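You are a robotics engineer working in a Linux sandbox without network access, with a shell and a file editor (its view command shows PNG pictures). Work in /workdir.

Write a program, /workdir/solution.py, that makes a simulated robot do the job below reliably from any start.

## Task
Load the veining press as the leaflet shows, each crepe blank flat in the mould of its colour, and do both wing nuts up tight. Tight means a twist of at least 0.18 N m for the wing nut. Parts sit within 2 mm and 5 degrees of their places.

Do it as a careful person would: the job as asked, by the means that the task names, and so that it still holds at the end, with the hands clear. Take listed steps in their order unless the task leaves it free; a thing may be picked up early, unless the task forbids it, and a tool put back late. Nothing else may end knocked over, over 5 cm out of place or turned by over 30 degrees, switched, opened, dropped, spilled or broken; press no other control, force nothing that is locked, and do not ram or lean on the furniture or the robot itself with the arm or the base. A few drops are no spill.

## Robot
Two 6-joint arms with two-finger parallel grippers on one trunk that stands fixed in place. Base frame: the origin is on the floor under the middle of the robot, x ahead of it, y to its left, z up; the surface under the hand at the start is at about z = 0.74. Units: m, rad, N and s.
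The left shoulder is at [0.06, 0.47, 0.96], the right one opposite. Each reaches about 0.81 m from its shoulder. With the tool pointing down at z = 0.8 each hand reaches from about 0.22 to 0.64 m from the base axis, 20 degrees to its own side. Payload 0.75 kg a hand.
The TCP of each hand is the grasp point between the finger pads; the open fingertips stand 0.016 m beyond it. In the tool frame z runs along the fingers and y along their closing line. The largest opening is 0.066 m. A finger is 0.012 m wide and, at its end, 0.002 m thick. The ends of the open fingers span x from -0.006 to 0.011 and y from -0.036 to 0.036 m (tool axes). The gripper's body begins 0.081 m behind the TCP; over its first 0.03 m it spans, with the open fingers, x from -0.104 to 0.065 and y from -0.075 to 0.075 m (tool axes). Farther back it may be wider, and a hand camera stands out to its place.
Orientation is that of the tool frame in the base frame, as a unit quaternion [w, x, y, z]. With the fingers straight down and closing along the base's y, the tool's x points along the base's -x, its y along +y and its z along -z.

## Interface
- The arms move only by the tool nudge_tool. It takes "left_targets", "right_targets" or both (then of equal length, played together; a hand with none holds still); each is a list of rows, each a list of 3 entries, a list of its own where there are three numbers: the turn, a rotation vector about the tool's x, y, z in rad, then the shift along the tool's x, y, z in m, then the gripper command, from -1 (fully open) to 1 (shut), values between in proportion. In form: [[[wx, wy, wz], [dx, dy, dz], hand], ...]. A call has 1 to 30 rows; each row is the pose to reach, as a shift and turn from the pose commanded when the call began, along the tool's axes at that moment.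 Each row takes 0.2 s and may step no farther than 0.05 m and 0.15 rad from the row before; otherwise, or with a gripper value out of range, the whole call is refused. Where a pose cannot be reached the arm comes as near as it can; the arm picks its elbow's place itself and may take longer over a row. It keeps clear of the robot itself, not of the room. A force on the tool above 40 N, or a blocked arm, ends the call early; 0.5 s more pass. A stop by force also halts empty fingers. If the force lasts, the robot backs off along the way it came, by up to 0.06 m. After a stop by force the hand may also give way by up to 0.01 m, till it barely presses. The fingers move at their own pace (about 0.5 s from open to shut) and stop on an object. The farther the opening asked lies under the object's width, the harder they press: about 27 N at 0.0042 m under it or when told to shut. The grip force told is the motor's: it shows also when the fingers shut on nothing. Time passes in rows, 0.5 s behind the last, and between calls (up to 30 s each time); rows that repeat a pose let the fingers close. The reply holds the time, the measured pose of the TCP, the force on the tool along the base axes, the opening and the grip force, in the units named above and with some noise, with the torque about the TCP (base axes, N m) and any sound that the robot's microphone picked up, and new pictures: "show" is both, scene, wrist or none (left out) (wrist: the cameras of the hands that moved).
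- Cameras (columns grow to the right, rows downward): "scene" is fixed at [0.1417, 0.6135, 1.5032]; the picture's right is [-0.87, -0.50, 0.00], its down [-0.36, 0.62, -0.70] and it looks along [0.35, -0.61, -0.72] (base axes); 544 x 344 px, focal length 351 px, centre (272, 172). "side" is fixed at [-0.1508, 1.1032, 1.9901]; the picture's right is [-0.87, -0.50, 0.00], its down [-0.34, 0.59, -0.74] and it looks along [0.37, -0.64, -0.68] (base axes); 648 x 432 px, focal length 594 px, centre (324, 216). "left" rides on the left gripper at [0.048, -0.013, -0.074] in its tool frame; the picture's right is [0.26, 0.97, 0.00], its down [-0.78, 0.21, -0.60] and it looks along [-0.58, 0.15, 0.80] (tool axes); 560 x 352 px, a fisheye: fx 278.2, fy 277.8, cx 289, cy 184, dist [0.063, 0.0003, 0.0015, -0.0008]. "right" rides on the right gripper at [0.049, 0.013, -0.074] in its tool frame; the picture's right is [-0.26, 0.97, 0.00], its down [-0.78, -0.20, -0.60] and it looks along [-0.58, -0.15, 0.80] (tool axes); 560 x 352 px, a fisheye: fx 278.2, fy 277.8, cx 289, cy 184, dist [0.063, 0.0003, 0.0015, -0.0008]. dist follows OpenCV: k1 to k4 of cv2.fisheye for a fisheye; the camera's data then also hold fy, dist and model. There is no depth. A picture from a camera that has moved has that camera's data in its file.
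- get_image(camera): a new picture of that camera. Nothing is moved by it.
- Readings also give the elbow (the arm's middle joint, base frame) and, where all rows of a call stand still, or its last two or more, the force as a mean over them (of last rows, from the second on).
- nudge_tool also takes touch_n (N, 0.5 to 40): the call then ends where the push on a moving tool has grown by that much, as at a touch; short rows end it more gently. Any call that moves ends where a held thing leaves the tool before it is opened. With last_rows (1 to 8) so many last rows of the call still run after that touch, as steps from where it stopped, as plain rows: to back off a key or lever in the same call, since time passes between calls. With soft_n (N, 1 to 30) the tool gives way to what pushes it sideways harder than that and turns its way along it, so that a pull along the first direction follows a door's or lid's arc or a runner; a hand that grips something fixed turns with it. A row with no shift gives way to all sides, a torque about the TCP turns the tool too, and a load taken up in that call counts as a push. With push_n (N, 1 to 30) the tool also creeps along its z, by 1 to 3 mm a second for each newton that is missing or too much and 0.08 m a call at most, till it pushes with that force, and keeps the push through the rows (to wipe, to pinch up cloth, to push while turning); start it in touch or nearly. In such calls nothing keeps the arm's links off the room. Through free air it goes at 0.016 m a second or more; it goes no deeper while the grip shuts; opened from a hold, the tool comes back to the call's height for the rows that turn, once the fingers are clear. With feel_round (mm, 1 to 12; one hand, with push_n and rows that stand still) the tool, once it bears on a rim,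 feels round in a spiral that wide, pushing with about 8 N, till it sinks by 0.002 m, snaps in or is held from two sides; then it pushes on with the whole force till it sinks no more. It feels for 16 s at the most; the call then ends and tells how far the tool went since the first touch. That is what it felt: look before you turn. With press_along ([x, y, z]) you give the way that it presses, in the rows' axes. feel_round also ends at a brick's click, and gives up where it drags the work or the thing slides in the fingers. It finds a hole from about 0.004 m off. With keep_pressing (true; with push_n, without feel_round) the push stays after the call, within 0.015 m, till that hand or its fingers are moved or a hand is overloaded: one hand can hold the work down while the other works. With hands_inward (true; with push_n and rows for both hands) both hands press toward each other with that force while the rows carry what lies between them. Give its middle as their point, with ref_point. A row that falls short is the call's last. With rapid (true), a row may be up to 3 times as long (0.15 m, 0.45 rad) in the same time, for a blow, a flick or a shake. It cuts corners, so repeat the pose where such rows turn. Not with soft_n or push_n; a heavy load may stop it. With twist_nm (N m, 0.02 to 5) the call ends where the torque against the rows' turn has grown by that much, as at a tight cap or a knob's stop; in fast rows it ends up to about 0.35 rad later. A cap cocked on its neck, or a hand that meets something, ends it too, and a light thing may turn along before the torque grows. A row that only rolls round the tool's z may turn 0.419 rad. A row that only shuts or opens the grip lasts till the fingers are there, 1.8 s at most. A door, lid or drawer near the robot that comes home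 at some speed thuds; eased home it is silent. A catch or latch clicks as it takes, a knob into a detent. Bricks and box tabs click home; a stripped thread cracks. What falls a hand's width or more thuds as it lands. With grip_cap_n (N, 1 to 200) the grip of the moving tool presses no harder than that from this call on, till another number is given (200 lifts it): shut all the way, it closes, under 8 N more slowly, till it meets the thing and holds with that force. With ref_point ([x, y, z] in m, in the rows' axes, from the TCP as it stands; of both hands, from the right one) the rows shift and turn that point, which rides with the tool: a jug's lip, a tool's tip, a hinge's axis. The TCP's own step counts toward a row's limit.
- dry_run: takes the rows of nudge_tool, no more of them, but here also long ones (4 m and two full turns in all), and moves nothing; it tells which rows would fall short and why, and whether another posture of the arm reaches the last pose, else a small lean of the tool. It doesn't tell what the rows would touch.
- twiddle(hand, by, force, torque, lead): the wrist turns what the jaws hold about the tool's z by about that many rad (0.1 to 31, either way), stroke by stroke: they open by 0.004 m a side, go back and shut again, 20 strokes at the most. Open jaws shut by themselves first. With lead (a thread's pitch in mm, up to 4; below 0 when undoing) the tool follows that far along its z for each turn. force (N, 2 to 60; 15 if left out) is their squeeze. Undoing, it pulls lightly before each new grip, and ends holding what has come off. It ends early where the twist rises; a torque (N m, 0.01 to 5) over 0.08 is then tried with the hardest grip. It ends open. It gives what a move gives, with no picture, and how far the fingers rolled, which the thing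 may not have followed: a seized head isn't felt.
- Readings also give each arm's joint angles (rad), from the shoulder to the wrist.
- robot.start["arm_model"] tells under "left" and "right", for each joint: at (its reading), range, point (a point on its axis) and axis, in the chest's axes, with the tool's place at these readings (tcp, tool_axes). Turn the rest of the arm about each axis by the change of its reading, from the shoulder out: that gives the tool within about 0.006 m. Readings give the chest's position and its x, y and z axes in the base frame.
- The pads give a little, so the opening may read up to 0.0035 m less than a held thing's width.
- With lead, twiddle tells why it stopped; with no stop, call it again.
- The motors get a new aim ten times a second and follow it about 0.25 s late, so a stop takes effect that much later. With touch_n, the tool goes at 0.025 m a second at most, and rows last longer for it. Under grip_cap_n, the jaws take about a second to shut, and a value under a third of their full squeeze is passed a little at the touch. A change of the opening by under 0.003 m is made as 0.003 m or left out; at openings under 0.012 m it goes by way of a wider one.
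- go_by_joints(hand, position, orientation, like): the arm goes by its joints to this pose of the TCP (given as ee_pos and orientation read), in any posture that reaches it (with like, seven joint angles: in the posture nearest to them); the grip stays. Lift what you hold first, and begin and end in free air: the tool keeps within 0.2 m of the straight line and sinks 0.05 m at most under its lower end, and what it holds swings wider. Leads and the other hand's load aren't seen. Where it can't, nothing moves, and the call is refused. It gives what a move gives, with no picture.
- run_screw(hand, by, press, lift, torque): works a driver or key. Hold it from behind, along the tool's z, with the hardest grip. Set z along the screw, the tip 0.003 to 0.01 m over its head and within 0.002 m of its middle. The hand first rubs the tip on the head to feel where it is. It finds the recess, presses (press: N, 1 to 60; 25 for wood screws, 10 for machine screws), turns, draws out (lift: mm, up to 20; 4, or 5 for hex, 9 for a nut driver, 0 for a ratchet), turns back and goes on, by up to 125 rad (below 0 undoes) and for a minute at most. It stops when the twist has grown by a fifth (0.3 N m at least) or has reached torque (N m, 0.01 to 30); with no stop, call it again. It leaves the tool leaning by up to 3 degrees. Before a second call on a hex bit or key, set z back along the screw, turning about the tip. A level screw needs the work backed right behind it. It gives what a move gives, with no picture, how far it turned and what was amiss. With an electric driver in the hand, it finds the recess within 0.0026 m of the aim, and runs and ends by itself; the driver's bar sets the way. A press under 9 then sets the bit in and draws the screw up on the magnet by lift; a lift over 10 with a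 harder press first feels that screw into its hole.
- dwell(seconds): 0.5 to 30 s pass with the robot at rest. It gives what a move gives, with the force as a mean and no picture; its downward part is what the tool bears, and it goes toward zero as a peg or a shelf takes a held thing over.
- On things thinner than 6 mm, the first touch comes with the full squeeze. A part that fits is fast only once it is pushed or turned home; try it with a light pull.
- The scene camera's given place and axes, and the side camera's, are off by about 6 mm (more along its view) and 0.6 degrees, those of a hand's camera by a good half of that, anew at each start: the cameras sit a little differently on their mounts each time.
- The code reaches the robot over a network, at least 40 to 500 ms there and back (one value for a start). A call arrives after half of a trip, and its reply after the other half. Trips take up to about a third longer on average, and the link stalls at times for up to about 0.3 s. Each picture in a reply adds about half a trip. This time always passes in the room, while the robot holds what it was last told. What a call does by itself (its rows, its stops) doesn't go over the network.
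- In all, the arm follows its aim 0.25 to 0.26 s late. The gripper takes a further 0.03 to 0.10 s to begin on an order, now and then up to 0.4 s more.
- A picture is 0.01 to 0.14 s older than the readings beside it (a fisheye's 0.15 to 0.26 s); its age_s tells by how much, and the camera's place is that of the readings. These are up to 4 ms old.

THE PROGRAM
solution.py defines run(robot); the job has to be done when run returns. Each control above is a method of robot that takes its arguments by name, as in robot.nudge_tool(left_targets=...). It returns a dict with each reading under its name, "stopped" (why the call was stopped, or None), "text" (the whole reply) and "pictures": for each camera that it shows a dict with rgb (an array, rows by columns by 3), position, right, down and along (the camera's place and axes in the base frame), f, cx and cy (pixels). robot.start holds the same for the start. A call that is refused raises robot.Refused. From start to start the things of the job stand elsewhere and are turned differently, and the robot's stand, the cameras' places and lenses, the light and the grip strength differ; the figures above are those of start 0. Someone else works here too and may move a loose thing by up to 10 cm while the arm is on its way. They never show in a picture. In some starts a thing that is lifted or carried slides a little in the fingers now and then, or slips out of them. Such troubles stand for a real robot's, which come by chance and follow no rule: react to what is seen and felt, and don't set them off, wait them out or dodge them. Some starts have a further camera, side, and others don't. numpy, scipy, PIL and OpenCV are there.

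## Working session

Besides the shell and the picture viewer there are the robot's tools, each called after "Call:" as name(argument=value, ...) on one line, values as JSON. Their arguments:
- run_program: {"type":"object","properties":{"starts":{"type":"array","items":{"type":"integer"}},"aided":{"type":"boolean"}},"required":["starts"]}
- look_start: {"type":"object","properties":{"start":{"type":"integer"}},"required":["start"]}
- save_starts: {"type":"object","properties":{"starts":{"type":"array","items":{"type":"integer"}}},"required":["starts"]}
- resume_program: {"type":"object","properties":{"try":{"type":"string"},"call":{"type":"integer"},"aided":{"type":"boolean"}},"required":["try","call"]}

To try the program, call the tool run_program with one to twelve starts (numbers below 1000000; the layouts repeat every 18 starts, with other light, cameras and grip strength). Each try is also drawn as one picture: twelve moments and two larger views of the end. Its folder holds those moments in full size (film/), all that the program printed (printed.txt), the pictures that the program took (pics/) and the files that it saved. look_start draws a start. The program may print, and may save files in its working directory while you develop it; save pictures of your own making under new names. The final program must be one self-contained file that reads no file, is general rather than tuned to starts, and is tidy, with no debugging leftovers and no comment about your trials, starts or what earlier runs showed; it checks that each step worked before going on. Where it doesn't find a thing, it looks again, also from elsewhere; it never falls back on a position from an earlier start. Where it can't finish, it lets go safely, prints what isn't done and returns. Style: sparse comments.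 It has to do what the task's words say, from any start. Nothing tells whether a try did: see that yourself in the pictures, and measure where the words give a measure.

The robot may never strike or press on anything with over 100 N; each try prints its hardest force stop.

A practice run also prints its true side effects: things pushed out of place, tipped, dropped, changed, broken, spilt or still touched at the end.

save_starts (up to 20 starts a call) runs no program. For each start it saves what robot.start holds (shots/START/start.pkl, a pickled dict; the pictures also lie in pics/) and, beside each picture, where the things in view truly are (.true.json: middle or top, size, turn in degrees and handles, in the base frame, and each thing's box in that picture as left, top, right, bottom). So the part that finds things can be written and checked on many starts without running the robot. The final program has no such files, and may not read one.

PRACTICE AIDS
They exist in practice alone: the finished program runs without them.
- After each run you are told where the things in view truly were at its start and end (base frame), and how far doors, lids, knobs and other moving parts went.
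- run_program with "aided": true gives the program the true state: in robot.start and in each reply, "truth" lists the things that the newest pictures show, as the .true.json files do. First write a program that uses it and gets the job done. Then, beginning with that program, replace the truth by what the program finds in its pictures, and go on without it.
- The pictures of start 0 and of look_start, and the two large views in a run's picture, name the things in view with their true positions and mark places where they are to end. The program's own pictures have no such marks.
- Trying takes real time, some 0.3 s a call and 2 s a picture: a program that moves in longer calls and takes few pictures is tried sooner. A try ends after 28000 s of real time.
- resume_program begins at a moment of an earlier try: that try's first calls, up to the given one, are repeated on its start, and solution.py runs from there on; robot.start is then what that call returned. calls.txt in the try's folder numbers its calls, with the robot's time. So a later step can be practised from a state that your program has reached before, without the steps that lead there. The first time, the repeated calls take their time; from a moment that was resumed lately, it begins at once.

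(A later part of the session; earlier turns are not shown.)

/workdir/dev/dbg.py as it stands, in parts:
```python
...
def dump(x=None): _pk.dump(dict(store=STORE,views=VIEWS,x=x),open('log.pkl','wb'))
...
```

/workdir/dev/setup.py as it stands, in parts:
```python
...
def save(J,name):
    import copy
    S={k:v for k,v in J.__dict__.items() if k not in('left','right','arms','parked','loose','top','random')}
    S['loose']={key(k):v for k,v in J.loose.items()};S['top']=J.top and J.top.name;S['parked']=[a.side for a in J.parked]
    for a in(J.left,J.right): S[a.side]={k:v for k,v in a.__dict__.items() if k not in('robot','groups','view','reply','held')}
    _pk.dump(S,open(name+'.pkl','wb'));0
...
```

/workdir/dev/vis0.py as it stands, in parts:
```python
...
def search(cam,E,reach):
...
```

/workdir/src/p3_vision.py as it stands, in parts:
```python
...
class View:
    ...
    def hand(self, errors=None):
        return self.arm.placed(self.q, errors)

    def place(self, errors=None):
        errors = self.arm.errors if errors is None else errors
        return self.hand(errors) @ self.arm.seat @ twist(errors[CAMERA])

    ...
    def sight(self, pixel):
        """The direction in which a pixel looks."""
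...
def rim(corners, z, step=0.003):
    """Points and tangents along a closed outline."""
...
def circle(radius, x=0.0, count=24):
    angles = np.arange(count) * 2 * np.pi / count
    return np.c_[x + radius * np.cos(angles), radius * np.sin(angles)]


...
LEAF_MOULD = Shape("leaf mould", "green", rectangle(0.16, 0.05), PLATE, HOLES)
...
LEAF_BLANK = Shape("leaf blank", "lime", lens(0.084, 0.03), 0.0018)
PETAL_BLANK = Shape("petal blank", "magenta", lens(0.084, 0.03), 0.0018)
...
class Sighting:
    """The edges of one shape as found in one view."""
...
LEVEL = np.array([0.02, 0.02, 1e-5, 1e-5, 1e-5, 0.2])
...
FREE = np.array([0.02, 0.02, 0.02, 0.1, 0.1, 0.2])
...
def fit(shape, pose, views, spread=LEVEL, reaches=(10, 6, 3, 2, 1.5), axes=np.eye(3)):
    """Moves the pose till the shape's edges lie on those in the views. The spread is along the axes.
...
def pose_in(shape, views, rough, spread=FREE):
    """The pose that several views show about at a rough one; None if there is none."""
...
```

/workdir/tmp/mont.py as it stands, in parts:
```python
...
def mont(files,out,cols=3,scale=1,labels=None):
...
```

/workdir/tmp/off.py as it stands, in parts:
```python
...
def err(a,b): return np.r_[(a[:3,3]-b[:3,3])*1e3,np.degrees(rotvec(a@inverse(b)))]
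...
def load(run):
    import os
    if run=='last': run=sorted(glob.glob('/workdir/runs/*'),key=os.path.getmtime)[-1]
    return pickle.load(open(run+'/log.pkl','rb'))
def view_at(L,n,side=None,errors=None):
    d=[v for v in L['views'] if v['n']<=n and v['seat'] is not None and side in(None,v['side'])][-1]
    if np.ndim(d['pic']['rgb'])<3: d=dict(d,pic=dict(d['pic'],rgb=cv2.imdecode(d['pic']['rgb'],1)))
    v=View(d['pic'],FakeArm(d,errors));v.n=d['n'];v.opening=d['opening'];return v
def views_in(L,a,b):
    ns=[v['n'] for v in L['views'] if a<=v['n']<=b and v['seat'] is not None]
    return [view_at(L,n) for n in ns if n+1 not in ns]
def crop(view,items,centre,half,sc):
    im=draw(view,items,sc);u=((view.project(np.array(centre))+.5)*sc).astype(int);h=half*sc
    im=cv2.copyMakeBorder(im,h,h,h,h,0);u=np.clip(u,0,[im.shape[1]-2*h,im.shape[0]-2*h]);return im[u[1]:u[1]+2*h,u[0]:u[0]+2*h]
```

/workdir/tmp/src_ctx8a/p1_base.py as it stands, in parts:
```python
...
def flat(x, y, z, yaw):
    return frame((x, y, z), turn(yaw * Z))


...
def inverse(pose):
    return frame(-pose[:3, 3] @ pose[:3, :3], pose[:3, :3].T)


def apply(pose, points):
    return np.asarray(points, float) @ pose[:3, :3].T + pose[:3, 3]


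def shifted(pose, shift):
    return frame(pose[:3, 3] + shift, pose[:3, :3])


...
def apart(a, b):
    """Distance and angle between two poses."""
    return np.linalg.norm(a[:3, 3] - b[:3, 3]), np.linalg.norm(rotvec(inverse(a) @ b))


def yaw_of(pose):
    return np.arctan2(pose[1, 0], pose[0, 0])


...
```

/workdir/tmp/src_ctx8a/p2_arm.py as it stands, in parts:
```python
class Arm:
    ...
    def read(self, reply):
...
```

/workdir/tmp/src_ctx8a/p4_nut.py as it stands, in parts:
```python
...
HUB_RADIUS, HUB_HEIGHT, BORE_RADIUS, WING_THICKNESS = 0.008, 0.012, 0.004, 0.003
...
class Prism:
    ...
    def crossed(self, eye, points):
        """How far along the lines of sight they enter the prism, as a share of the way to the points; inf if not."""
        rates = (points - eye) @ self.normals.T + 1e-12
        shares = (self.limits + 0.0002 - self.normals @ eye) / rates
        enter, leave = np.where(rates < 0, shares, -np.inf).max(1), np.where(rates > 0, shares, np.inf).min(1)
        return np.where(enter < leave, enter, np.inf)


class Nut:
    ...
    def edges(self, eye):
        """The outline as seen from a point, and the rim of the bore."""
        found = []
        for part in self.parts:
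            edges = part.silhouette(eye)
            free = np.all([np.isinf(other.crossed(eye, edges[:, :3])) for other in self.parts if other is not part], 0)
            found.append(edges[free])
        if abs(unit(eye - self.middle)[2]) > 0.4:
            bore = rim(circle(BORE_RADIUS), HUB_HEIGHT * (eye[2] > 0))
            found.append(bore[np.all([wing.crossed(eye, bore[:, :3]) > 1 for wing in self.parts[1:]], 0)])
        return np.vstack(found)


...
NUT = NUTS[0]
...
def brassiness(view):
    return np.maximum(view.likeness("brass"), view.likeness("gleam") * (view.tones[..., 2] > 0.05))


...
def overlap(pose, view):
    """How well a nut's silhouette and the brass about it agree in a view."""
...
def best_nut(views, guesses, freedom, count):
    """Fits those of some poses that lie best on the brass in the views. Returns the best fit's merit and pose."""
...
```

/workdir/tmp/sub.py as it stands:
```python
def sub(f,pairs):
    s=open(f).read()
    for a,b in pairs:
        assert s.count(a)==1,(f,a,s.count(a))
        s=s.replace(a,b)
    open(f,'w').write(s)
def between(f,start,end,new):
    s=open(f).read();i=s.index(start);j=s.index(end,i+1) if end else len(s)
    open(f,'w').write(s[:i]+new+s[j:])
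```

```bash
cd /workdir; cat tmp/mont.py; cat > tmp/a1.py <<'E'
exec(open('tmp/off.py').read())
L=load('runs/055_start1');vs=views_in(L,376,382);print([v.n for v in vs])
m=pose_in(LEAF_MOULD,vs,flat(0.3127,-0.0152,0.762,np.radians(160.7)))
pl=shifted(flat(*m[:3,3],yaw_of(m)),0.01*Z);b=pose_in(LEAF_BLANK,vs,pl);print(err(inverse(pl)@b,np.eye(4)))
ims=[crop(v,[(LEAF_MOULD,m),(LEAF_BLANK,b)],b[:3,3],100,4) for v in vs[:2]]
cv2.imwrite('tmp/o.png',np.hstack(ims))
E
python3 tmp/a1.py; for s in 0 1 2 3 4 5; do grep -E 'measure right (leaf blank|petal blank|blank board)' runs/055_start$s/dbg.txt | head -5| cut -c1-120; echo; done
```

```text
import sys,cv2,numpy as np
def mont(files,out,cols=3,scale=1,labels=None):
    ims=[cv2.imread(f) if isinstance(f,str) else f for f in files]
    ims=[cv2.resize(i,None,fx=scale,fy=scale,interpolation=cv2.INTER_CUBIC) for i in ims]
    h=max(i.shape[0] for i in ims);w=max(i.shape[1] for i in ims)
    rows=(len(ims)+cols-1)//cols
    M=np.zeros((rows*h,cols*w,3),np.uint8)
    for k,i in enumerate(ims):
        i=i.copy()
        lab=labels[k] if labels else (files[k][-28:] if isinstance(files[k],str) else str(k))
        cv2.putText(i,lab,(3,14),0,0.45,(0,255,255),1)
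        M[k//cols*h:k//cols*h+i.shape[0],k%cols*w:k%cols*w+i.shape[1]]=i
    cv2.imwrite(out,M)
if __name__=='__main__':
    mont(sys.argv[4:],sys.argv[1],int(sys.argv[2]),float(sys.argv[3]))
[376, 378, 380, 382]
[-0.81 -0.08  0.75 -0.23  0.68  0.32]
 466 #182 measure right blank board -> (573.3 -228.4 740.0 yaw -100.2 tilt 0.0 roll 0)
 496 #197 measure right blank board -> (515.8 -251.7 740.0 yaw -103.5 tilt 0.0 roll 0)
 506 #202 measure right blank board -> (516.3 -251.6 740.0 yaw -103.5 tilt 0.0 roll 0)
 601 #244 measure right leaf blank -> (613.6 -274.5 767.1 yaw -103.3 tilt 1.2 roll -1)
 790 #334 measure right petal blank -> (550.5 -258.7 767.2 yaw -103.7 tilt 1.2 roll 1)

 587 #239 measure right blank board -> (582.7 -201.9 740.0 yaw -89.5 tilt 0.0 roll 0)
 614 #254 measure right blank board -> (513.2 -228.0 740.0 yaw -75.4 tilt 0.0 roll 0)
 625 #258 measure right blank board -> (513.2 -228.3 740.0 yaw -75.4 tilt 0.0 roll 0)
 651 #272 measure right blank board -> (493.1 -237.0 740.0 yaw -71.4 tilt 0.0 roll 0)
 660 #276 measure right blank board -> (493.1 -237.0 740.0 yaw -71.5 tilt 0.0 roll 0)

 450 #185 measure right blank board -> (572.7 -268.7 740.0 yaw -87.4 tilt 0.0 roll 0)
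 476 #199 measure right blank board -> (519.6 -289.3 740.0 yaw -90.8 tilt 0.0 roll 0)
 487 #203 measure right blank board -> (519.7 -289.2 740.0 yaw -90.8 tilt 0.0 roll 0)
 592 #256 measure right leaf blank -> (619.7 -289.2 766.8 yaw -91.0 tilt 0.6 roll 1)
 870 #409 measure right petal blank -> (554.8 -288.3 766.7 yaw -90.9 tilt 1.2 roll 1)

 430 #180 measure right blank board -> (583.8 -311.5 740.0 yaw -90.2 tilt 0.0 roll 0)
 457 #195 measure right blank board -> (532.1 -326.8 740.0 yaw -93.7 tilt 0.0 roll 0)
 466 #199 measure right blank board -> (532.0 -326.7 740.0 yaw -93.7 tilt 0.0 roll 0)
 615 #276 measure right leaf blank -> (632.1 -332.0 766.2 yaw -94.3 tilt 1.6 roll 1)
 955 #468 measure right petal blank -> (567.1 -327.7 766.9 yaw -94.0 tilt 2.1 roll 2)

 474 #200 measure right blank board -> (578.8 -320.0 740.0 yaw -85.2 tilt 0.0 roll 0)
 499 #214 measure right blank board -> (535.3 -335.9 740.0 yaw -90.3 tilt 0.0 roll 0)
 508 #218 measure right blank board -> (535.0 -336.0 740.0 yaw -90.3 tilt 0.0 roll 0)
 676 #321 measure right leaf blank -> (635.7 -335.1 766.2 yaw -90.6 tilt 1.4 roll 1)
 900 #440 measure right petal blank -> (570.5 -335.2 766.0 yaw -90.3 tilt 0.8 roll -0)

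 455 #179 measure right blank board -> (571.0 -287.7 740.0 yaw -91.7 tilt 0.0 roll -0)
 482 #192 measure right blank board -> (531.4 -304.7 740.0 yaw -97.9 tilt 0.0 roll 0)
 491 #196 measure right blank board -> (531.2 -304.8 740.0 yaw -98.0 tilt 0.0 roll 0)
 582 #238 measure right leaf blank -> (630.7 -317.4 766.1 yaw -98.5 tilt 1.2 roll 1)
 632 #265 measure right leaf blank -> (246.4 -11.1 761.6 yaw 68.6 tilt 2.8 roll 2)
```

View /workdir/tmp/o.png

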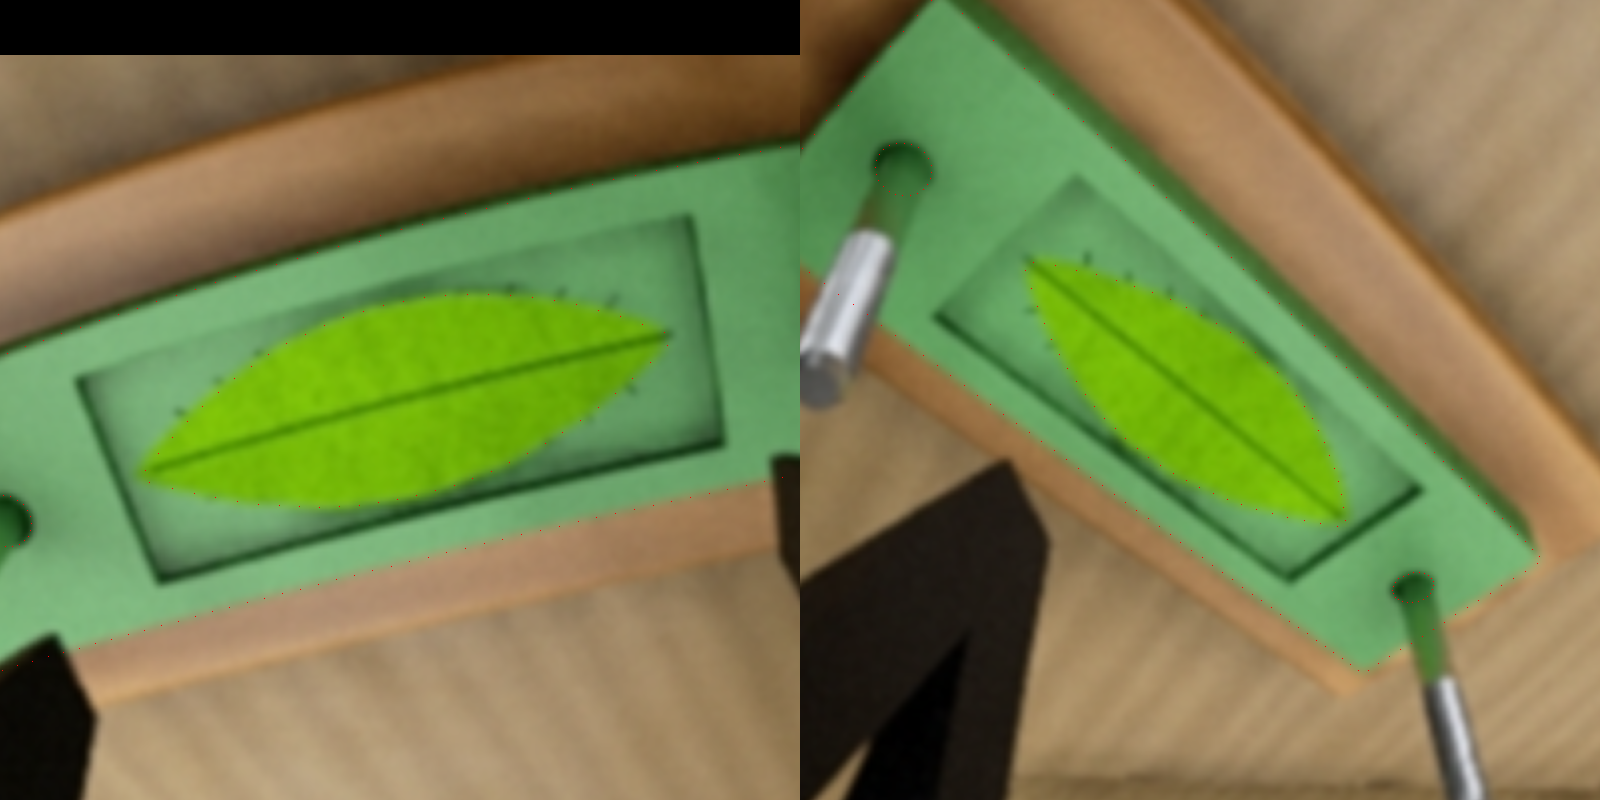

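```bash
cd /workdir; cat > tmp/a2.py <<'E'
exec(open('tmp/off.py').read())
import re
res={'leaf':[], 'petal':[]}
for s in (0,2,3,4,5,1):
    L=load('runs/055_start%d'%s);txt=open('runs/055_start%d/dbg.txt'%s).read()
    for name,shape in(('leaf',LEAF_BLANK),('petal',PETAL_BLANK)):
        m=re.search(r'#(\d+) measure right %s blank -> \((\S+) (\S+) (\S+) yaw (\S+)'%name,txt)
        n=int(m[1]);p=flat(float(m[2])/1e3,float(m[3])/1e3,float(m[4])/1e3,np.radians(float(m[5])))
        vs=views_in(L,n-4,n);p=fit(shape,p,vs,FREE,(3,2,1.5))[0]
        for v in vs+views_in(L,n+1,n+5)[:1]:
            p1=fit(shape,p,[v],LEVEL,(3,2,1.5))[0]
            S=Sighting(shape,p1,v,3)
            for f in S.found:
                d=v.sight(f);e=v.place()[:3,3];q=apply(inverse(p1),e);dd=d@p1[:3,:3]
                res[name].append((q+dd*(0.0018-q[2])/dd[2])[:2]*1e3)
    del L
for name in res:
    r=np.array(res[name]);print(name,len(r))
    for x in np.arange(-42,42,4):
        k=(r[:,0]>=x)&(r[:,0]<x+4);mod=15*(1-(r[k,0]/42)**2)
        print('%5.1f %5.2f  model %5.2f  +%5.2f -%5.2f'%(np.median(r[k,0]),np.median(abs(r[k,1])),np.median(mod),np.median((r[k,1]-mod)[r[k,1]>0]),np.median((-r[k,1]-mod)[r[k,1]<0])))
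    np.save('tmp/outline_%s.npy'%name,r)
E
python3 tmp/a2.py 2>&1 | paste - - | head -50
```

```text
leaf 1008	-40.4  1.24  model  1.14  +-0.32 - 0.48
-34.9  4.86  model  4.62  + 0.25 - 0.70	-31.7  6.83  model  6.47  + 0.14 - 0.46
-28.6  8.27  model  8.03  + 0.23 - 0.39	-24.1 10.16  model 10.06  + 0.01 - 0.18
-19.5 11.74  model 11.76  +-0.18 - 0.01	-16.5 12.65  model 12.68  +-0.03 --0.02
-12.0 13.84  model 13.76  + 0.01 --0.05	 -7.5 14.38  model 14.52  +-0.13 --0.18
 -4.5 14.76  model 14.83  +-0.06 --0.17	  0.0 14.98  model 14.98  + 0.03 --0.08
  4.5 14.77  model 14.83  +-0.05 --0.07	  7.5 14.37  model 14.52  +-0.18 --0.11
 12.1 13.78  model 13.75  + 0.07 --0.02	 16.5 12.68  model 12.68  + 0.02 --0.02
 19.5 11.73  model 11.76  +-0.12 - 0.02	 24.0 10.24  model 10.08  + 0.00 - 0.11
 28.6  8.16  model  8.06  + 0.12 - 0.08	 31.6  6.62  model  6.51  +-0.01 - 0.16
 35.1  4.42  model  4.51  + 0.16 - 0.30	 40.5  1.01  model  1.05  +-0.08 - 0.41
petal 1008	-40.5  1.17  model  1.03  +-0.03 - 0.41
-34.9  4.38  model  4.62  + 0.37 - 0.64	-31.7  6.84  model  6.46  + 0.23 - 0.47
-28.6  8.29  model  8.04  + 0.21 - 0.32	-24.1 10.15  model 10.06  + 0.04 - 0.10
-19.5 11.70  model 11.77  +-0.11 --0.04	-16.5 12.64  model 12.68  +-0.02 --0.07
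-12.0 13.74  model 13.76  +-0.03 --0.10	 -7.5 14.37  model 14.52  +-0.13 --0.18
 -4.5 14.75  model 14.83  +-0.04 --0.14	 -0.1 14.94  model 14.98  + 0.04 --0.12
  4.5 14.74  model 14.83  +-0.07 --0.13	  7.5 14.42  model 14.52  +-0.11 --0.09
 12.0 13.81  model 13.75  + 0.07 --0.01	 16.5 12.71  model 12.68  + 0.10 - 0.01
 19.5 11.79  model 11.76  +-0.12 - 0.09	 24.1 10.18  model 10.05  +-0.00 - 0.12
 28.6  8.16  model  8.06  + 0.16 --0.00	 31.6  6.61  model  6.53  + 0.06 - 0.10
 35.0  4.59  model  4.56  + 0.11 - 0.30	 40.5  1.19  model  1.03  + 0.23 - 0.37
```

```bash
cd /workdir; for s in 0 1 2 3 4 5; do echo "--- $s"; awk '/pick (leaf|petal) blank/{p=1} p{print} /in_mould|TROUBLE/{p=0}' runs/055_start$s/dbg.txt | grep -vE 'measure|STOP' | cut -c1-175; done
```

```text
--- 0
 601 #244 pick leaf blank at (613.6 -274.5 767.1 yaw -103.3 tilt 1.2 roll -1) toolz [ 0.01  0.02 -1.  ] tooly [ 0.97 -0.23  0.  ] seat [ 0.  0. 14.] (0.042, 5)
 625 #257    held leaf blank m 0.89 moved [-0.18 -0.12 -1.11 -0.25 -1.85  0.3 ]
 625 #257    picked open 29.8 vs plan [-0.11  0.17  0.97 -0.79 -1.73  0.31]
 639 #263 locate_top right (310.1 -16.1 740.0 yaw 163.7 tilt 0.0 roll 0) moved [ 0.87  0.4  -0.31] strain -0.013
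 655 #272    at [ 0.14 -0.12  8.84] open 29.8
 674 #282 in_mould (310.4 -16.2 771.9 yaw 163.7 tilt 0.0 roll 0) [-0.76  0.67  0.62  0.23 -0.18  0.37]
 790 #334 pick petal blank at (550.5 -258.7 767.2 yaw -103.7 tilt 1.2 roll 1) toolz [ 0.01 -0.02 -1.  ] tooly [ 0.97 -0.24  0.01] seat [ 0.  0. 14.] (0.042, 5)
 804 #342    picked open 29.9 vs plan [-0.1   0.03  0.19  0.26  0.39 -0.02]
 820 #348 locate_top right (309.5 -15.1 740.0 yaw 164.0 tilt 0.0 roll 0) moved [0.36 1.22 0.17] strain -0.013
 834 #357    at [-0.29 -0.06  9.2 ] open 29.9
 854 #369 in_mould (309.5 -15.0 785.9 yaw 164.0 tilt 0.0 roll 0) [-0.36  0.19  0.37  0.26  0.01 -0.26]
--- 1
 764 #331 pick leaf blank at (587.7 -203.9 766.4 yaw -72.2 tilt 2.0 roll 2) toolz [ 0.02 -0.03 -1.  ] tooly [0.95 0.31 0.01] seat [ 0.  0. 14.] (0.042, 5)
 778 #340    held leaf blank m 0.78 moved [ 0.42 -0.51 -1.75  0.13  0.85  0.2 ]
 778 #340    picked open 29.8 vs plan [ 0.74 -0.   -0.54 -0.04  0.89  0.11]
 785 #342    held leaf blank m 0.97 moved [ 0.4   0.13 -1.09  0.8   1.56  0.13]
 791 #344    held leaf blank m 0.85 moved [-0.13 -0.16  1.06 -1.04 -1.88 -0.2 ]
 791 #344 locate_top right (313.0 -14.4 740.0 yaw 160.6 tilt 0.0 roll -0) moved [ 1.15 -1.82  0.67] strain -0.014
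 799 #349    at [0.09 0.14 8.82] open 29.8
 822 #361 in_mould (312.8 -15.2 771.9 yaw 160.7 tilt 0.0 roll 0) [-1.21 -0.09  0.63 -0.46 -0.12 -0.02]
 947 #424 pick petal blank at (525.5 -224.4 766.6 yaw -72.2 tilt 3.9 roll 1) toolz [ 0.07  0.   -1.  ] tooly [0.95 0.31 0.06] seat [ 0.  0. 14.] (0.042, 5)
 962 #434    held petal blank m 0.82 moved [ 3.13  0.69 -3.82 -2.52  0.88 -1.22]
 962 #434    picked open 29.8 vs plan [ 3.02 -0.29 -3.35 -2.09  0.73 -1.29]
 968 #437    held petal blank m 0.81 moved [-2.46  0.21  2.61  0.59 -0.74  1.18]
 973 #439 locate_top right (312.9 -14.0 740.0 yaw 160.5 tilt 0.0 roll 0) moved [ 1.68 -1.31  0.8 ] strain -0.014
 987 #448    at [-0.22 -0.25  7.93] open 29.8
1005 #458 in_mould (312.0 -15.6 786.3 yaw 160.5 tilt 0.0 roll 0) [-1.14 -0.67  0.61  0.25 -0.17 -0.08]
--- 2
 592 #256 pick leaf blank at (619.7 -289.2 766.8 yaw -91.0 tilt 0.6 roll 1) toolz [ 0.01 -0.01 -1.  ] tooly [ 1.   -0.02  0.01] seat [ 0.  0. 14.] (0.042, 5)
 612 #269    held leaf blank m 0.86 moved [ 0.96  0.22 -1.03  0.45  1.   -0.06]
 612 #269    picked open 29.6 vs plan [ 0.71  0.32 -1.71  0.64  1.14 -0.02]
 623 #273 locate_top right (307.7 -31.9 740.0 yaw 169.4 tilt 0.0 roll -0) moved [ 0.41 -2.66  0.45] strain -0.000
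 634 #279    at [ 0.1   0.08 10.48] open 29.6
 656 #289 in_mould (307.7 -32.0 771.7 yaw 169.4 tilt 0.0 roll 0) [-0.46  0.31  0.54 -0.02 -0.46 -0.4 ]
 870 #409 pick petal blank at (554.8 -288.3 766.7 yaw -90.9 tilt 1.2 roll 1) toolz [ 0.02 -0.01 -1.  ] tooly [ 1.   -0.02  0.02] seat [ 0.  0. 14.] (0.042, 5)
 886 #419    held petal blank m 0.84 moved [ 0.73 -0.64 -0.9   0.93 -0.3   0.18]
 886 #419    picked open 29.8 vs plan [ 0.68  0.19 -0.97  0.93 -0.18  0.33]
--- 3
 615 #276 pick leaf blank at (632.1 -332.0 766.2 yaw -94.3 tilt 1.6 roll 1) toolz [-0.01 -0.02 -1.  ] tooly [ 1.   -0.08 -0.01] seat [ 0.  0. 14.] (0.042, 5)
 634 #289    held leaf blank m 0.77 moved [ 0.31  0.33 -2.27 -0.64  1.71  0.27]
 634 #289    picked open 29.6 vs plan [-0.46  0.2   0.81 -0.54  2.11  0.18]
 642 #291    held leaf blank m 0.85 moved [ 0.28 -0.19  0.91 -0.88 -3.03 -0.31]
 646 #293 locate_top right (317.6 1.1 740.0 yaw 157.9 tilt 0.0 roll 0) moved [-0.96 -2.07  0.48] strain -0.002
 654 #296    held leaf blank m 0.84 moved [ 0.24  0.2  -0.94  0.58  1.92  0.1 ]
 660 #301    at [ 0.14 -0.21  8.73] open 29.6
 680 #312 in_mould (317.7 1.4 771.9 yaw 157.9 tilt 0.0 roll 0) [-1.24  0.57  0.49  1.51 -0.47  0.33]
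 955 #468 pick petal blank at (567.1 -327.7 766.9 yaw -94.0 tilt 2.1 roll 2) toolz [ 0.01 -0.04 -1.  ] tooly [ 1.   -0.07  0.01] seat [ 0.  0. 14.] (0.042, 5)
 976 #482    held petal blank m 0.84 moved [ 0.63  1.72 -0.54  0.38  1.57  0.2 ]
 976 #482    picked open 29.6 vs plan [-0.53  0.01  0.51  1.1   1.72 -0.15]
 985 #485    held petal blank m 0.85 moved [ 0.35  0.17 -0.81 -1.    0.47  0.12]
 989 #487 locate_top right (317.3 0.7 740.0 yaw 158.2 tilt 0.0 roll 0) moved [-2.15 -2.7   0.17] strain -0.002
1012 #503    at [0.44 1.41 8.98] open 29.6
1032 #513 in_mould (317.4 0.9 785.9 yaw 158.2 tilt 0.0 roll 0) [-1.05 -1.39  0.08 -2.28  1.01 -0.63]
--- 4
 676 #321 pick leaf blank at (635.7 -335.1 766.2 yaw -90.6 tilt 1.4 roll 1) toolz [ 0.01 -0.02 -1.  ] tooly [ 1.   -0.01  0.01] seat [ 0.  0. 14.] (0.042, 5)
 697 #335    held leaf blank m 0.83 moved [ 0.04  0.75 -2.35  0.    1.11  0.34]
 697 #335    picked open 29.6 vs plan [0.1  0.22 0.68 0.07 1.44 0.44]
 708 #339 locate_top right (309.2 -22.4 740.0 yaw 167.0 tilt 0.0 roll -0) moved [-0.19  0.19 -0.42] strain -0.008
 719 #347    at [0.36 0.21 6.51] open 29.6
 739 #358 in_mould (309.4 -21.9 772.0 yaw 166.9 tilt 0.0 roll 0) [-1.27  0.15  0.07 -0.85 -0.54  0.22]
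 900 #440 pick petal blank at (570.5 -335.2 766.0 yaw -90.3 tilt 0.8 roll -0) toolz [ 0.01  0.   -1.  ] tooly [ 1.   -0.    0.01] seat [ 0.  0. 14.] (0.042, 5)
 915 #449    held petal blank m 0.91 moved [ 0.4  -0.79 -0.95  1.76 -0.89 -0.35]
 915 #449    picked open 29.6 vs plan [ 0.17 -0.02 -0.34  1.67 -0.89 -0.05]
 927 #453    held petal blank m 0.88 moved [ 0.58  0.26 -1.34  0.01  1.45  0.05]
 927 #453 locate_top right (308.5 -20.5 740.0 yaw 166.8 tilt 0.0 roll -0) moved [-0.26  2.42 -0.65] strain -0.010
 934 #456    held petal blank m 0.79 moved [-0.13 -0.26  1.21 -1.13 -2.29 -0.09]
 944 #465    at [ 0.02 -0.32  9.01] open 29.6
 960 #475 in_mould (307.9 -20.7 786.2 yaw 166.7 tilt 0.0 roll 0) [-0.95 -0.    0.29 -0.27  0.06 -0.43]
--- 5
 582 #238 pick leaf blank at (630.7 -317.4 766.1 yaw -98.5 tilt 1.2 roll 1) toolz [ 0.01 -0.02 -1.  ] tooly [ 0.99 -0.15  0.01] seat [ 0.  0. 14.] (0.042, 5)
 604 #252    held leaf blank m 0.81 moved [ 0.66 -0.94 -2.02  0.77  1.3   0.46]
 604 #252    picked open 29.6 vs plan [ 1.11  0.24 -3.9   0.84  1.52  0.3 ]
 611 #254    held leaf blank m 0.84 moved [-0.02 -0.18  2.75 -0.2  -0.41 -0.24]
 632 #265 pick leaf blank at (246.4 -11.1 761.6 yaw 68.6 tilt 2.8 roll 2) toolz [-0.09 -0.03 -1.  ] tooly [-0.72  0.7   0.05] seat [-3.74  0.   16.23] (0.042, 5)
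 638 #268 !! TROUBLE the leaf blank is no longer where it was
 652 #276 pick leaf blank at (246.6 -12.8 763.4 yaw 57.3 tilt 5.5 roll -3) toolz [ 0.02 -0.13 -0.99] tooly [-0.93  0.36 -0.06] seat [-1.88 -0.   16.51] (0.042, 5)
 670 #287    held: LOST
 670 #287 !! TROUBLE the leaf blank is not in the fingers as it was
 696 #300 pick leaf blank at (288.3 -432.2 741.7 yaw 11.4 tilt 1.7 roll 2) toolz [ 0.03 -0.   -1.  ] tooly [-0.2   0.98 -0.01] seat [ 0.   0.  16.6] (0.042, 5)
 712 #309    picked open 29.8 vs plan [-0.98  0.14 -0.28 -0.39  0.94 -0.06]
 725 #314 locate_top right (318.1 -8.6 740.0 yaw 147.4 tilt 0.0 roll -0) moved [ 0.01 -2.91  0.8 ] strain -0.013
 741 #324    at [0.13 0.07 6.75] open 29.8
 763 #334 in_mould (317.9 -8.8 772.2 yaw 147.4 tilt 0.0 roll 0) [ 0.81 -0.34  0.36  0.6   0.19  0.26]
 882 #390 pick petal blank at (565.9 -308.7 766.5 yaw -98.0 tilt 0.4 roll -0) toolz [ 0.01 -0.   -1.  ] tooly [ 0.99 -0.14  0.01] seat [ 0.  0. 14.] (0.042, 5)
 900 #398    picked open 29.9 vs plan [-0.66  0.04  0.83  0.86 -0.75 -0.41]
 954 #425 pick petal blank at (419.9 -86.1 741.3 yaw 16.8 tilt 2.2 roll -1) toolz [-0.03  0.02 -1.  ] tooly [-0.29  0.96  0.03] seat [ 0.   0.  16.6] (0.042, 5)
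 975 #438    held petal blank m 0.82 moved [ 0.3  -1.4  -0.46 -0.69 -2.52 -0.25]
 975 #438    picked open 29.6 vs plan [ 0.91  0.1  -0.1  -0.34 -2.51 -0.49]
 987 #443    held petal blank m 0.84 moved [-0.82 -0.06  0.38  1.01  0.35 -0.04]
 987 #443 locate_top right (317.6 -8.0 740.0 yaw 147.7 tilt 0.0 roll -0) moved [-0.86 -2.58  0.6 ] strain -0.013
 994 #446    held petal blank m 0.90 moved [ 0.72  0.18 -0.88 -0.26  0.77  0.23]
1004 #454    at [ 0.3  -0.13  6.2 ] open 29.6
1027 #464 in_mould (317.4 -8.1 786.4 yaw 147.6 tilt 0.0 roll 0) [ 1.11 -0.52  0.42  0.12  0.56 -0.22]
```

```bash
cd /workdir; awk '$1>=1735 && $1<=1785 || $1>=1895 && $1<=1922' runs/055_start1/dbg.txt | cut -c1-150; cat > tmp/a1.py <<'E'
exec(open('tmp/off.py').read())
ims=[]
L=load('runs/055_start1')
for n in (905,912,995):
    v=view_at(L,n);ims.append(crop(v,[],apply(v.hand(),(0,0,0.012)),80,3))
L=load('runs/055_start0')
for n in (1165,1167,1171):
    v=view_at(L,n);ims.append(crop(v,[(NUT,v.hand()@HUB_SEAT)] if 0 else [],apply(v.hand(),(0,0,0.012)),80,3))
mont(ims,'tmp/o.png',3)
E
python3 tmp/a1.py
```

```text
1737 #882    hold [ 0.11  0.34 -0.32] z 827.0 open 14.7 q6 -0.35 hand [-0.17  0.37  0.74] F [0.1, 0.0, 0.8] idle 0.10
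1755 #894    hold [-0.29  0.21  2.61] z 826.4 open 14.7 q6 -0.49 hand [ 0.06 -0.38 -0.33] F [0.9, 1.7, 5.6] idle 0.08
1773 #906    hold [-0.21  0.46 -1.58] z 825.8 open 14.7 q6 -0.41 hand [-0.04 -2.8  -0.86] F [-0.4, -1.1, 2.2] idle 0.06
1783 #912 run_down right TROUBLE a wing nut is not between the fingers
1783 #912 !! TROUBLE a wing nut is not between the fingers
1910 #989    hold [-0.93 -1.21  0.33] z 822.2 open 14.7 q6 -0.44 hand [-0.1   0.1  -1.46] F [0.6, 0.0, 2.3] idle 0.03
1921 #995 run_down right TROUBLE a wing nut is not between the fingers
1921 #995 !! TROUBLE a wing nut is not between the fingers
```

View /workdir/tmp/o.png

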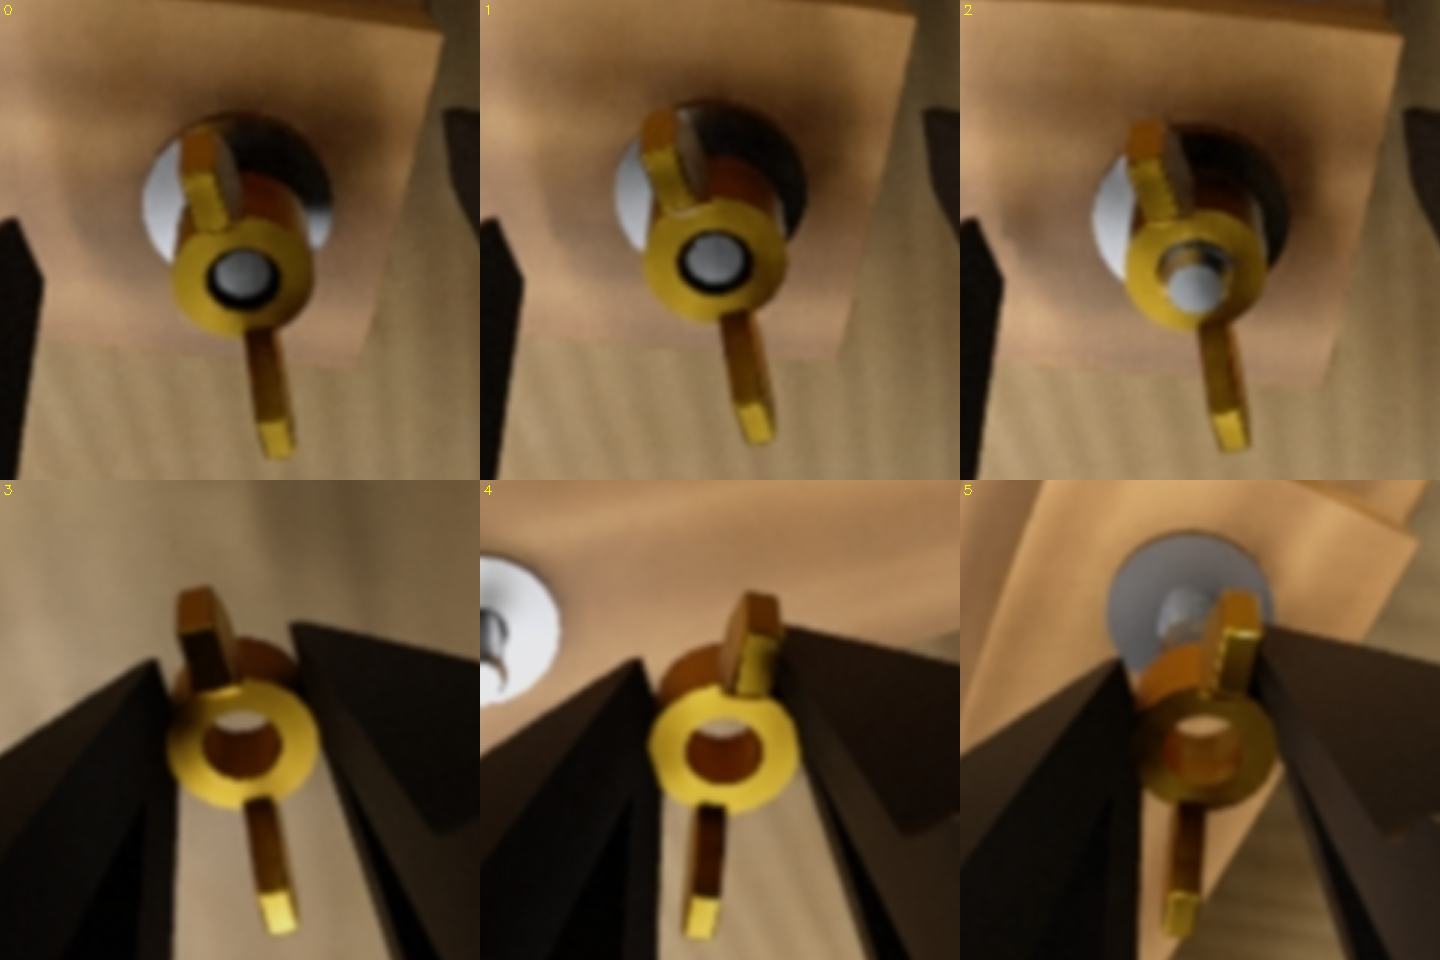

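```bash
cd /workdir; cat > tmp/a1.py <<'E'
exec(open('tmp/off.py').read())
import re
for s in (1,0):
    L=load('runs/055_start%d'%s);txt=open('runs/055_start%d/dbg.txt'%s).read()
    ev=[(int(m[1]),float(m[2])) for m in re.finditer(r'#(\d+)    hold \[.*?\] z (\S+)',txt)]
    if s==1: ev+=[(912,825.2),(995,822.0)]
    out=[]
    for n,z in sorted(ev):
        v=view_at(L,n);h=v.hand();c=apply(h,(0,0,0.019));rough=flat(c[0],c[1],z/1e3,yaw_of(h))
        steps=np.linspace(-0.006,0.006,15)
        g=[rough@flat(x,y,0,yaw) for x,y,yaw in itertools.product(steps,steps,np.linspace(-.3,.3,7))]
        merit,p=best_nut([v],g,lambda _:(np.array([0.005,0.005,1e-5,1e-5,1e-5,0.2]),np.eye(3)),10)
        p2,m,_=fit(NUT,rough,[v],np.array([0.005,0.005,1e-5,1e-5,1e-5,0.2]),(8,5,3,2,1.5))
        out.append('%d: %.2f ov %.2f | %.2f d %.1f'%(n,merit,overlap(p,v),m,apart(p,p2)[0]*1e3))
    print('\n'.join('   '.join(out[k:k+4]) for k in range(0,len(out),4)))
    del L
E
python3 tmp/a1.py
```

```text
882: 0.68 ov 0.67 | 0.74 d 0.1   894: 0.74 ov 0.67 | 0.86 d 0.2   906: 0.65 ov 0.65 | 0.83 d 0.8   912: 0.60 ov 0.69 | 0.71 d 0.7
929: 0.76 ov 0.76 | 0.71 d 0.2   939: 0.68 ov 0.73 | 0.67 d 1.1   947: 0.75 ov 0.75 | 0.77 d 0.0   957: 0.58 ov 0.71 | 0.70 d 1.2
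965: 0.71 ov 0.73 | 0.76 d 0.1   977: 0.76 ov 0.78 | 0.70 d 0.0   989: 0.69 ov 0.76 | 0.47 d 2.2   995: 0.37 ov 0.38 | 0.64 d 6.9
1013: 0.71 ov 0.78 | 0.66 d 0.1   1034: 0.62 ov 0.64 | 0.57 d 0.3   1130: 0.76 ov 0.71 | 0.78 d 0.0   1140: 0.77 ov 0.68 | 0.82 d 0.0
1150: 0.79 ov 0.70 | 0.86 d 0.0   1158: 0.79 ov 0.75 | 0.84 d 0.0   1170: 0.81 ov 0.77 | 0.82 d 0.0   1182: 0.83 ov 0.79 | 0.89 d 0.1
1194: 0.76 ov 0.79 | 0.76 d 0.4   1205: 0.80 ov 0.81 | 0.74 d 0.0   1217: 0.72 ov 0.76 | 0.74 d 0.3   1229: 0.77 ov 0.75 | 0.78 d 0.2
1241: 0.72 ov 0.70 | 0.74 d 0.0   1264: 0.70 ov 0.74 | 0.66 d 0.8   1300: 0.66 ov 0.68 | 0.69 d 0.7
836: 0.82 ov 0.80 | 0.83 d 0.0   845: 0.75 ov 0.69 | 0.75 d 0.1   856: 0.74 ov 0.72 | 0.84 d 0.1   868: 0.79 ov 0.77 | 0.76 d 0.2
879: 0.72 ov 0.75 | 0.74 d 0.1   890: 0.71 ov 0.79 | 0.66 d 0.1   901: 0.75 ov 0.86 | 0.63 d 0.0   913: 0.70 ov 0.76 | 0.60 d 0.2
924: 0.77 ov 0.81 | 0.74 d 0.1   933: 0.63 ov 0.75 | 0.56 d 0.6   942: 0.70 ov 0.77 | 0.66 d 0.2   965: 0.63 ov 0.65 | 0.60 d 0.8
1243: 0.78 ov 0.77 | 0.82 d 0.0   1255: 0.80 ov 0.77 | 0.82 d 0.2   1267: 0.76 ov 0.74 | 0.31 d 1.9   1277: 0.78 ov 0.76 | 0.78 d 0.1
1290: 0.78 ov 0.75 | 0.82 d 0.1   1301: 0.72 ov 0.77 | 0.78 d 0.2   1312: 0.75 ov 0.79 | 0.76 d 0.3   1322: 0.71 ov 0.80 | 0.73 d 0.1
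1333: 0.73 ov 0.76 | 0.68 d 0.3   1342: 0.71 ov 0.75 | 0.69 d 0.2   1354: 0.69 ov 0.74 | 0.72 d 0.6   1377: 0.64 ov 0.72 | 0.60 d 0.4
1412: 0.66 ov 0.67 | 0.62 d 0.5
```

```bash
cd /workdir; cat > tmp/mkhold.py <<'E'
exec(open('tmp/off.py').read())
import re
out=[]
for s in (1,0):
    L=load('runs/055_start%d'%s);txt=open('runs/055_start%d/dbg.txt'%s).read()
    ev=[(int(m[1]),float(m[2])) for m in re.finditer(r'#(\d+)    hold \[.*?\] z (\S+)',txt)]
    if s==1: ev+=[(912,825.2),(995,822.0)]
    for n,z in sorted(ev):
        out.append((s,n,z,[v for v in L['views'] if v['n']<=n and v['seat'] is not None][-1]))
pickle.dump(out,open('tmp/hold.pkl','wb'))
E
python3 tmp/mkhold.py
python3 - <<'E'
import sys;sys.path.insert(0,'/workdir/tmp')
from sub import *
sub('/workdir/src/p4_nut.py',[('''        """The outline as seen from a point, and the rim of the bore."""''','''        """The outline as seen from a point, and the rims of the hub's face."""'''),
('''            bore = rim(circle(BORE_RADIUS), HUB_HEIGHT * (eye[2] > 0))
            found.append(bore[np.all([wing.crossed(eye, bore[:, :3]) > 1 for wing in self.parts[1:]], 0)])
''','''            bore, outer = (rim(circle(radius, count=32), HUB_HEIGHT * (eye[2] > 0)) for radius in (BORE_RADIUS, HUB_RADIUS))
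            rims = np.vstack([bore, outer[outer[:, :2] @ eye[:2] > 0]])
            found.append(rims[np.all([wing.crossed(eye, rims[:, :3]) > 1 for wing in self.parts[1:]], 0)])
''')])
E
cat > tmp/a1.py <<'E'
exec(open('tmp/off.py').read())
H=pickle.load(open('tmp/hold.pkl','rb'));ims=[];out=[]
sp=np.array([0.005,0.005,1e-5,1e-5,1e-5,0.2])
for s,n,z,d in H:
    v=view_at(dict(views=[d]),n);h=v.hand();c=apply(h,(0,0,0.019));rough=flat(c[0],c[1],z/1e3,yaw_of(h))
    steps=np.linspace(-0.006,0.006,15)
    g=[rough@flat(x,y,0,yaw) for x,y,yaw in itertools.product(steps,steps,np.linspace(-.3,.3,7))]
    merit,p=best_nut([v],g,lambda _:(sp,np.eye(3)),10)
    r=[fit(NUT,rough@flat(x,y,0,0),[v],sp,(6,4,3,2,1.5)) for x in np.arange(-.006,.0061,.002) for y in np.arange(-.006,.0061,.002)]
    p2,m,_=max(r,key=lambda r:r[1])
    out.append('%d: %.2f ov %.2f | %.2f d %.1f'%(n,merit,overlap(p,v),m,apart(p,p2)[0]*1e3))
    if n in(912,995,957,989): 
        b=np.dstack([brassiness(v)*255]*3).astype(np.uint8);a=crop(v,[(NUT,p2)],apply(p2,NUT.middle),66,3)
        v.image=b/170.;ims+=[a,crop(v,[(NUT,p)],apply(p2,NUT.middle),66,3)]
print('\n'.join('   '.join(out[k:k+4]) for k in range(0,len(out),4)))
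mont(ims[::2]+ims[1::2],'tmp/o.png',4)
E
python3 tmp/a1.py
```

```text
882: 0.64 ov 0.67 | 0.78 d 0.4   894: 0.75 ov 0.67 | 0.86 d 0.1   906: 0.54 ov 0.64 | 0.80 d 2.4   912: 0.59 ov 0.69 | 0.74 d 1.0
929: 0.76 ov 0.76 | 0.73 d 0.2   939: 0.67 ov 0.75 | 0.71 d 0.8   947: 0.75 ov 0.75 | 0.79 d 0.0   957: 0.57 ov 0.71 | 0.74 d 1.4
965: 0.72 ov 0.75 | 0.77 d 0.1   977: 0.76 ov 0.78 | 0.79 d 0.1   989: 0.69 ov 0.76 | 0.65 d 0.4   995: 0.36 ov 0.39 | 0.68 d 6.2
1013: 0.70 ov 0.79 | 0.70 d 0.9   1034: 0.61 ov 0.64 | 0.62 d 1.1   1130: 0.77 ov 0.70 | 0.83 d 0.0   1140: 0.76 ov 0.68 | 0.87 d 0.0
1150: 0.78 ov 0.69 | 0.84 d 0.0   1158: 0.78 ov 0.75 | 0.81 d 0.0   1170: 0.80 ov 0.77 | 0.86 d 0.2   1182: 0.83 ov 0.78 | 0.88 d 0.0
1194: 0.75 ov 0.78 | 0.78 d 0.3   1205: 0.80 ov 0.80 | 0.78 d 0.0   1217: 0.75 ov 0.76 | 0.73 d 0.2   1229: 0.74 ov 0.75 | 0.76 d 0.1
1241: 0.71 ov 0.70 | 0.75 d 0.0   1264: 0.69 ov 0.74 | 0.70 d 1.0   1300: 0.65 ov 0.69 | 0.72 d 0.9   836: 0.81 ov 0.80 | 0.84 d 0.1
845: 0.74 ov 0.69 | 0.76 d 0.1   856: 0.74 ov 0.72 | 0.81 d 0.1   868: 0.77 ov 0.77 | 0.83 d 0.1   879: 0.71 ov 0.75 | 0.74 d 0.3
890: 0.70 ov 0.79 | 0.68 d 0.1   901: 0.76 ov 0.86 | 0.66 d 0.1   913: 0.71 ov 0.76 | 0.68 d 0.3   924: 0.77 ov 0.82 | 0.75 d 0.0
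933: 0.62 ov 0.75 | 0.60 d 0.8   942: 0.70 ov 0.78 | 0.66 d 0.2   965: 0.63 ov 0.65 | 0.69 d 1.1   1243: 0.77 ov 0.77 | 0.82 d 0.0
1255: 0.79 ov 0.76 | 0.81 d 0.1   1267: 0.77 ov 0.74 | 0.79 d 0.0   1277: 0.79 ov 0.76 | 0.82 d 0.0   1290: 0.79 ov 0.75 | 0.85 d 0.0
1301: 0.75 ov 0.76 | 0.78 d 0.2   1312: 0.72 ov 0.78 | 0.74 d 0.4   1322: 0.70 ov 0.80 | 0.76 d 0.1   1333: 0.72 ov 0.76 | 0.71 d 0.4
1342: 0.72 ov 0.75 | 0.70 d 0.2   1354: 0.67 ov 0.74 | 0.70 d 0.7   1377: 0.63 ov 0.70 | 0.63 d 1.0   1412: 0.64 ov 0.67 | 0.62 d 1.1
```

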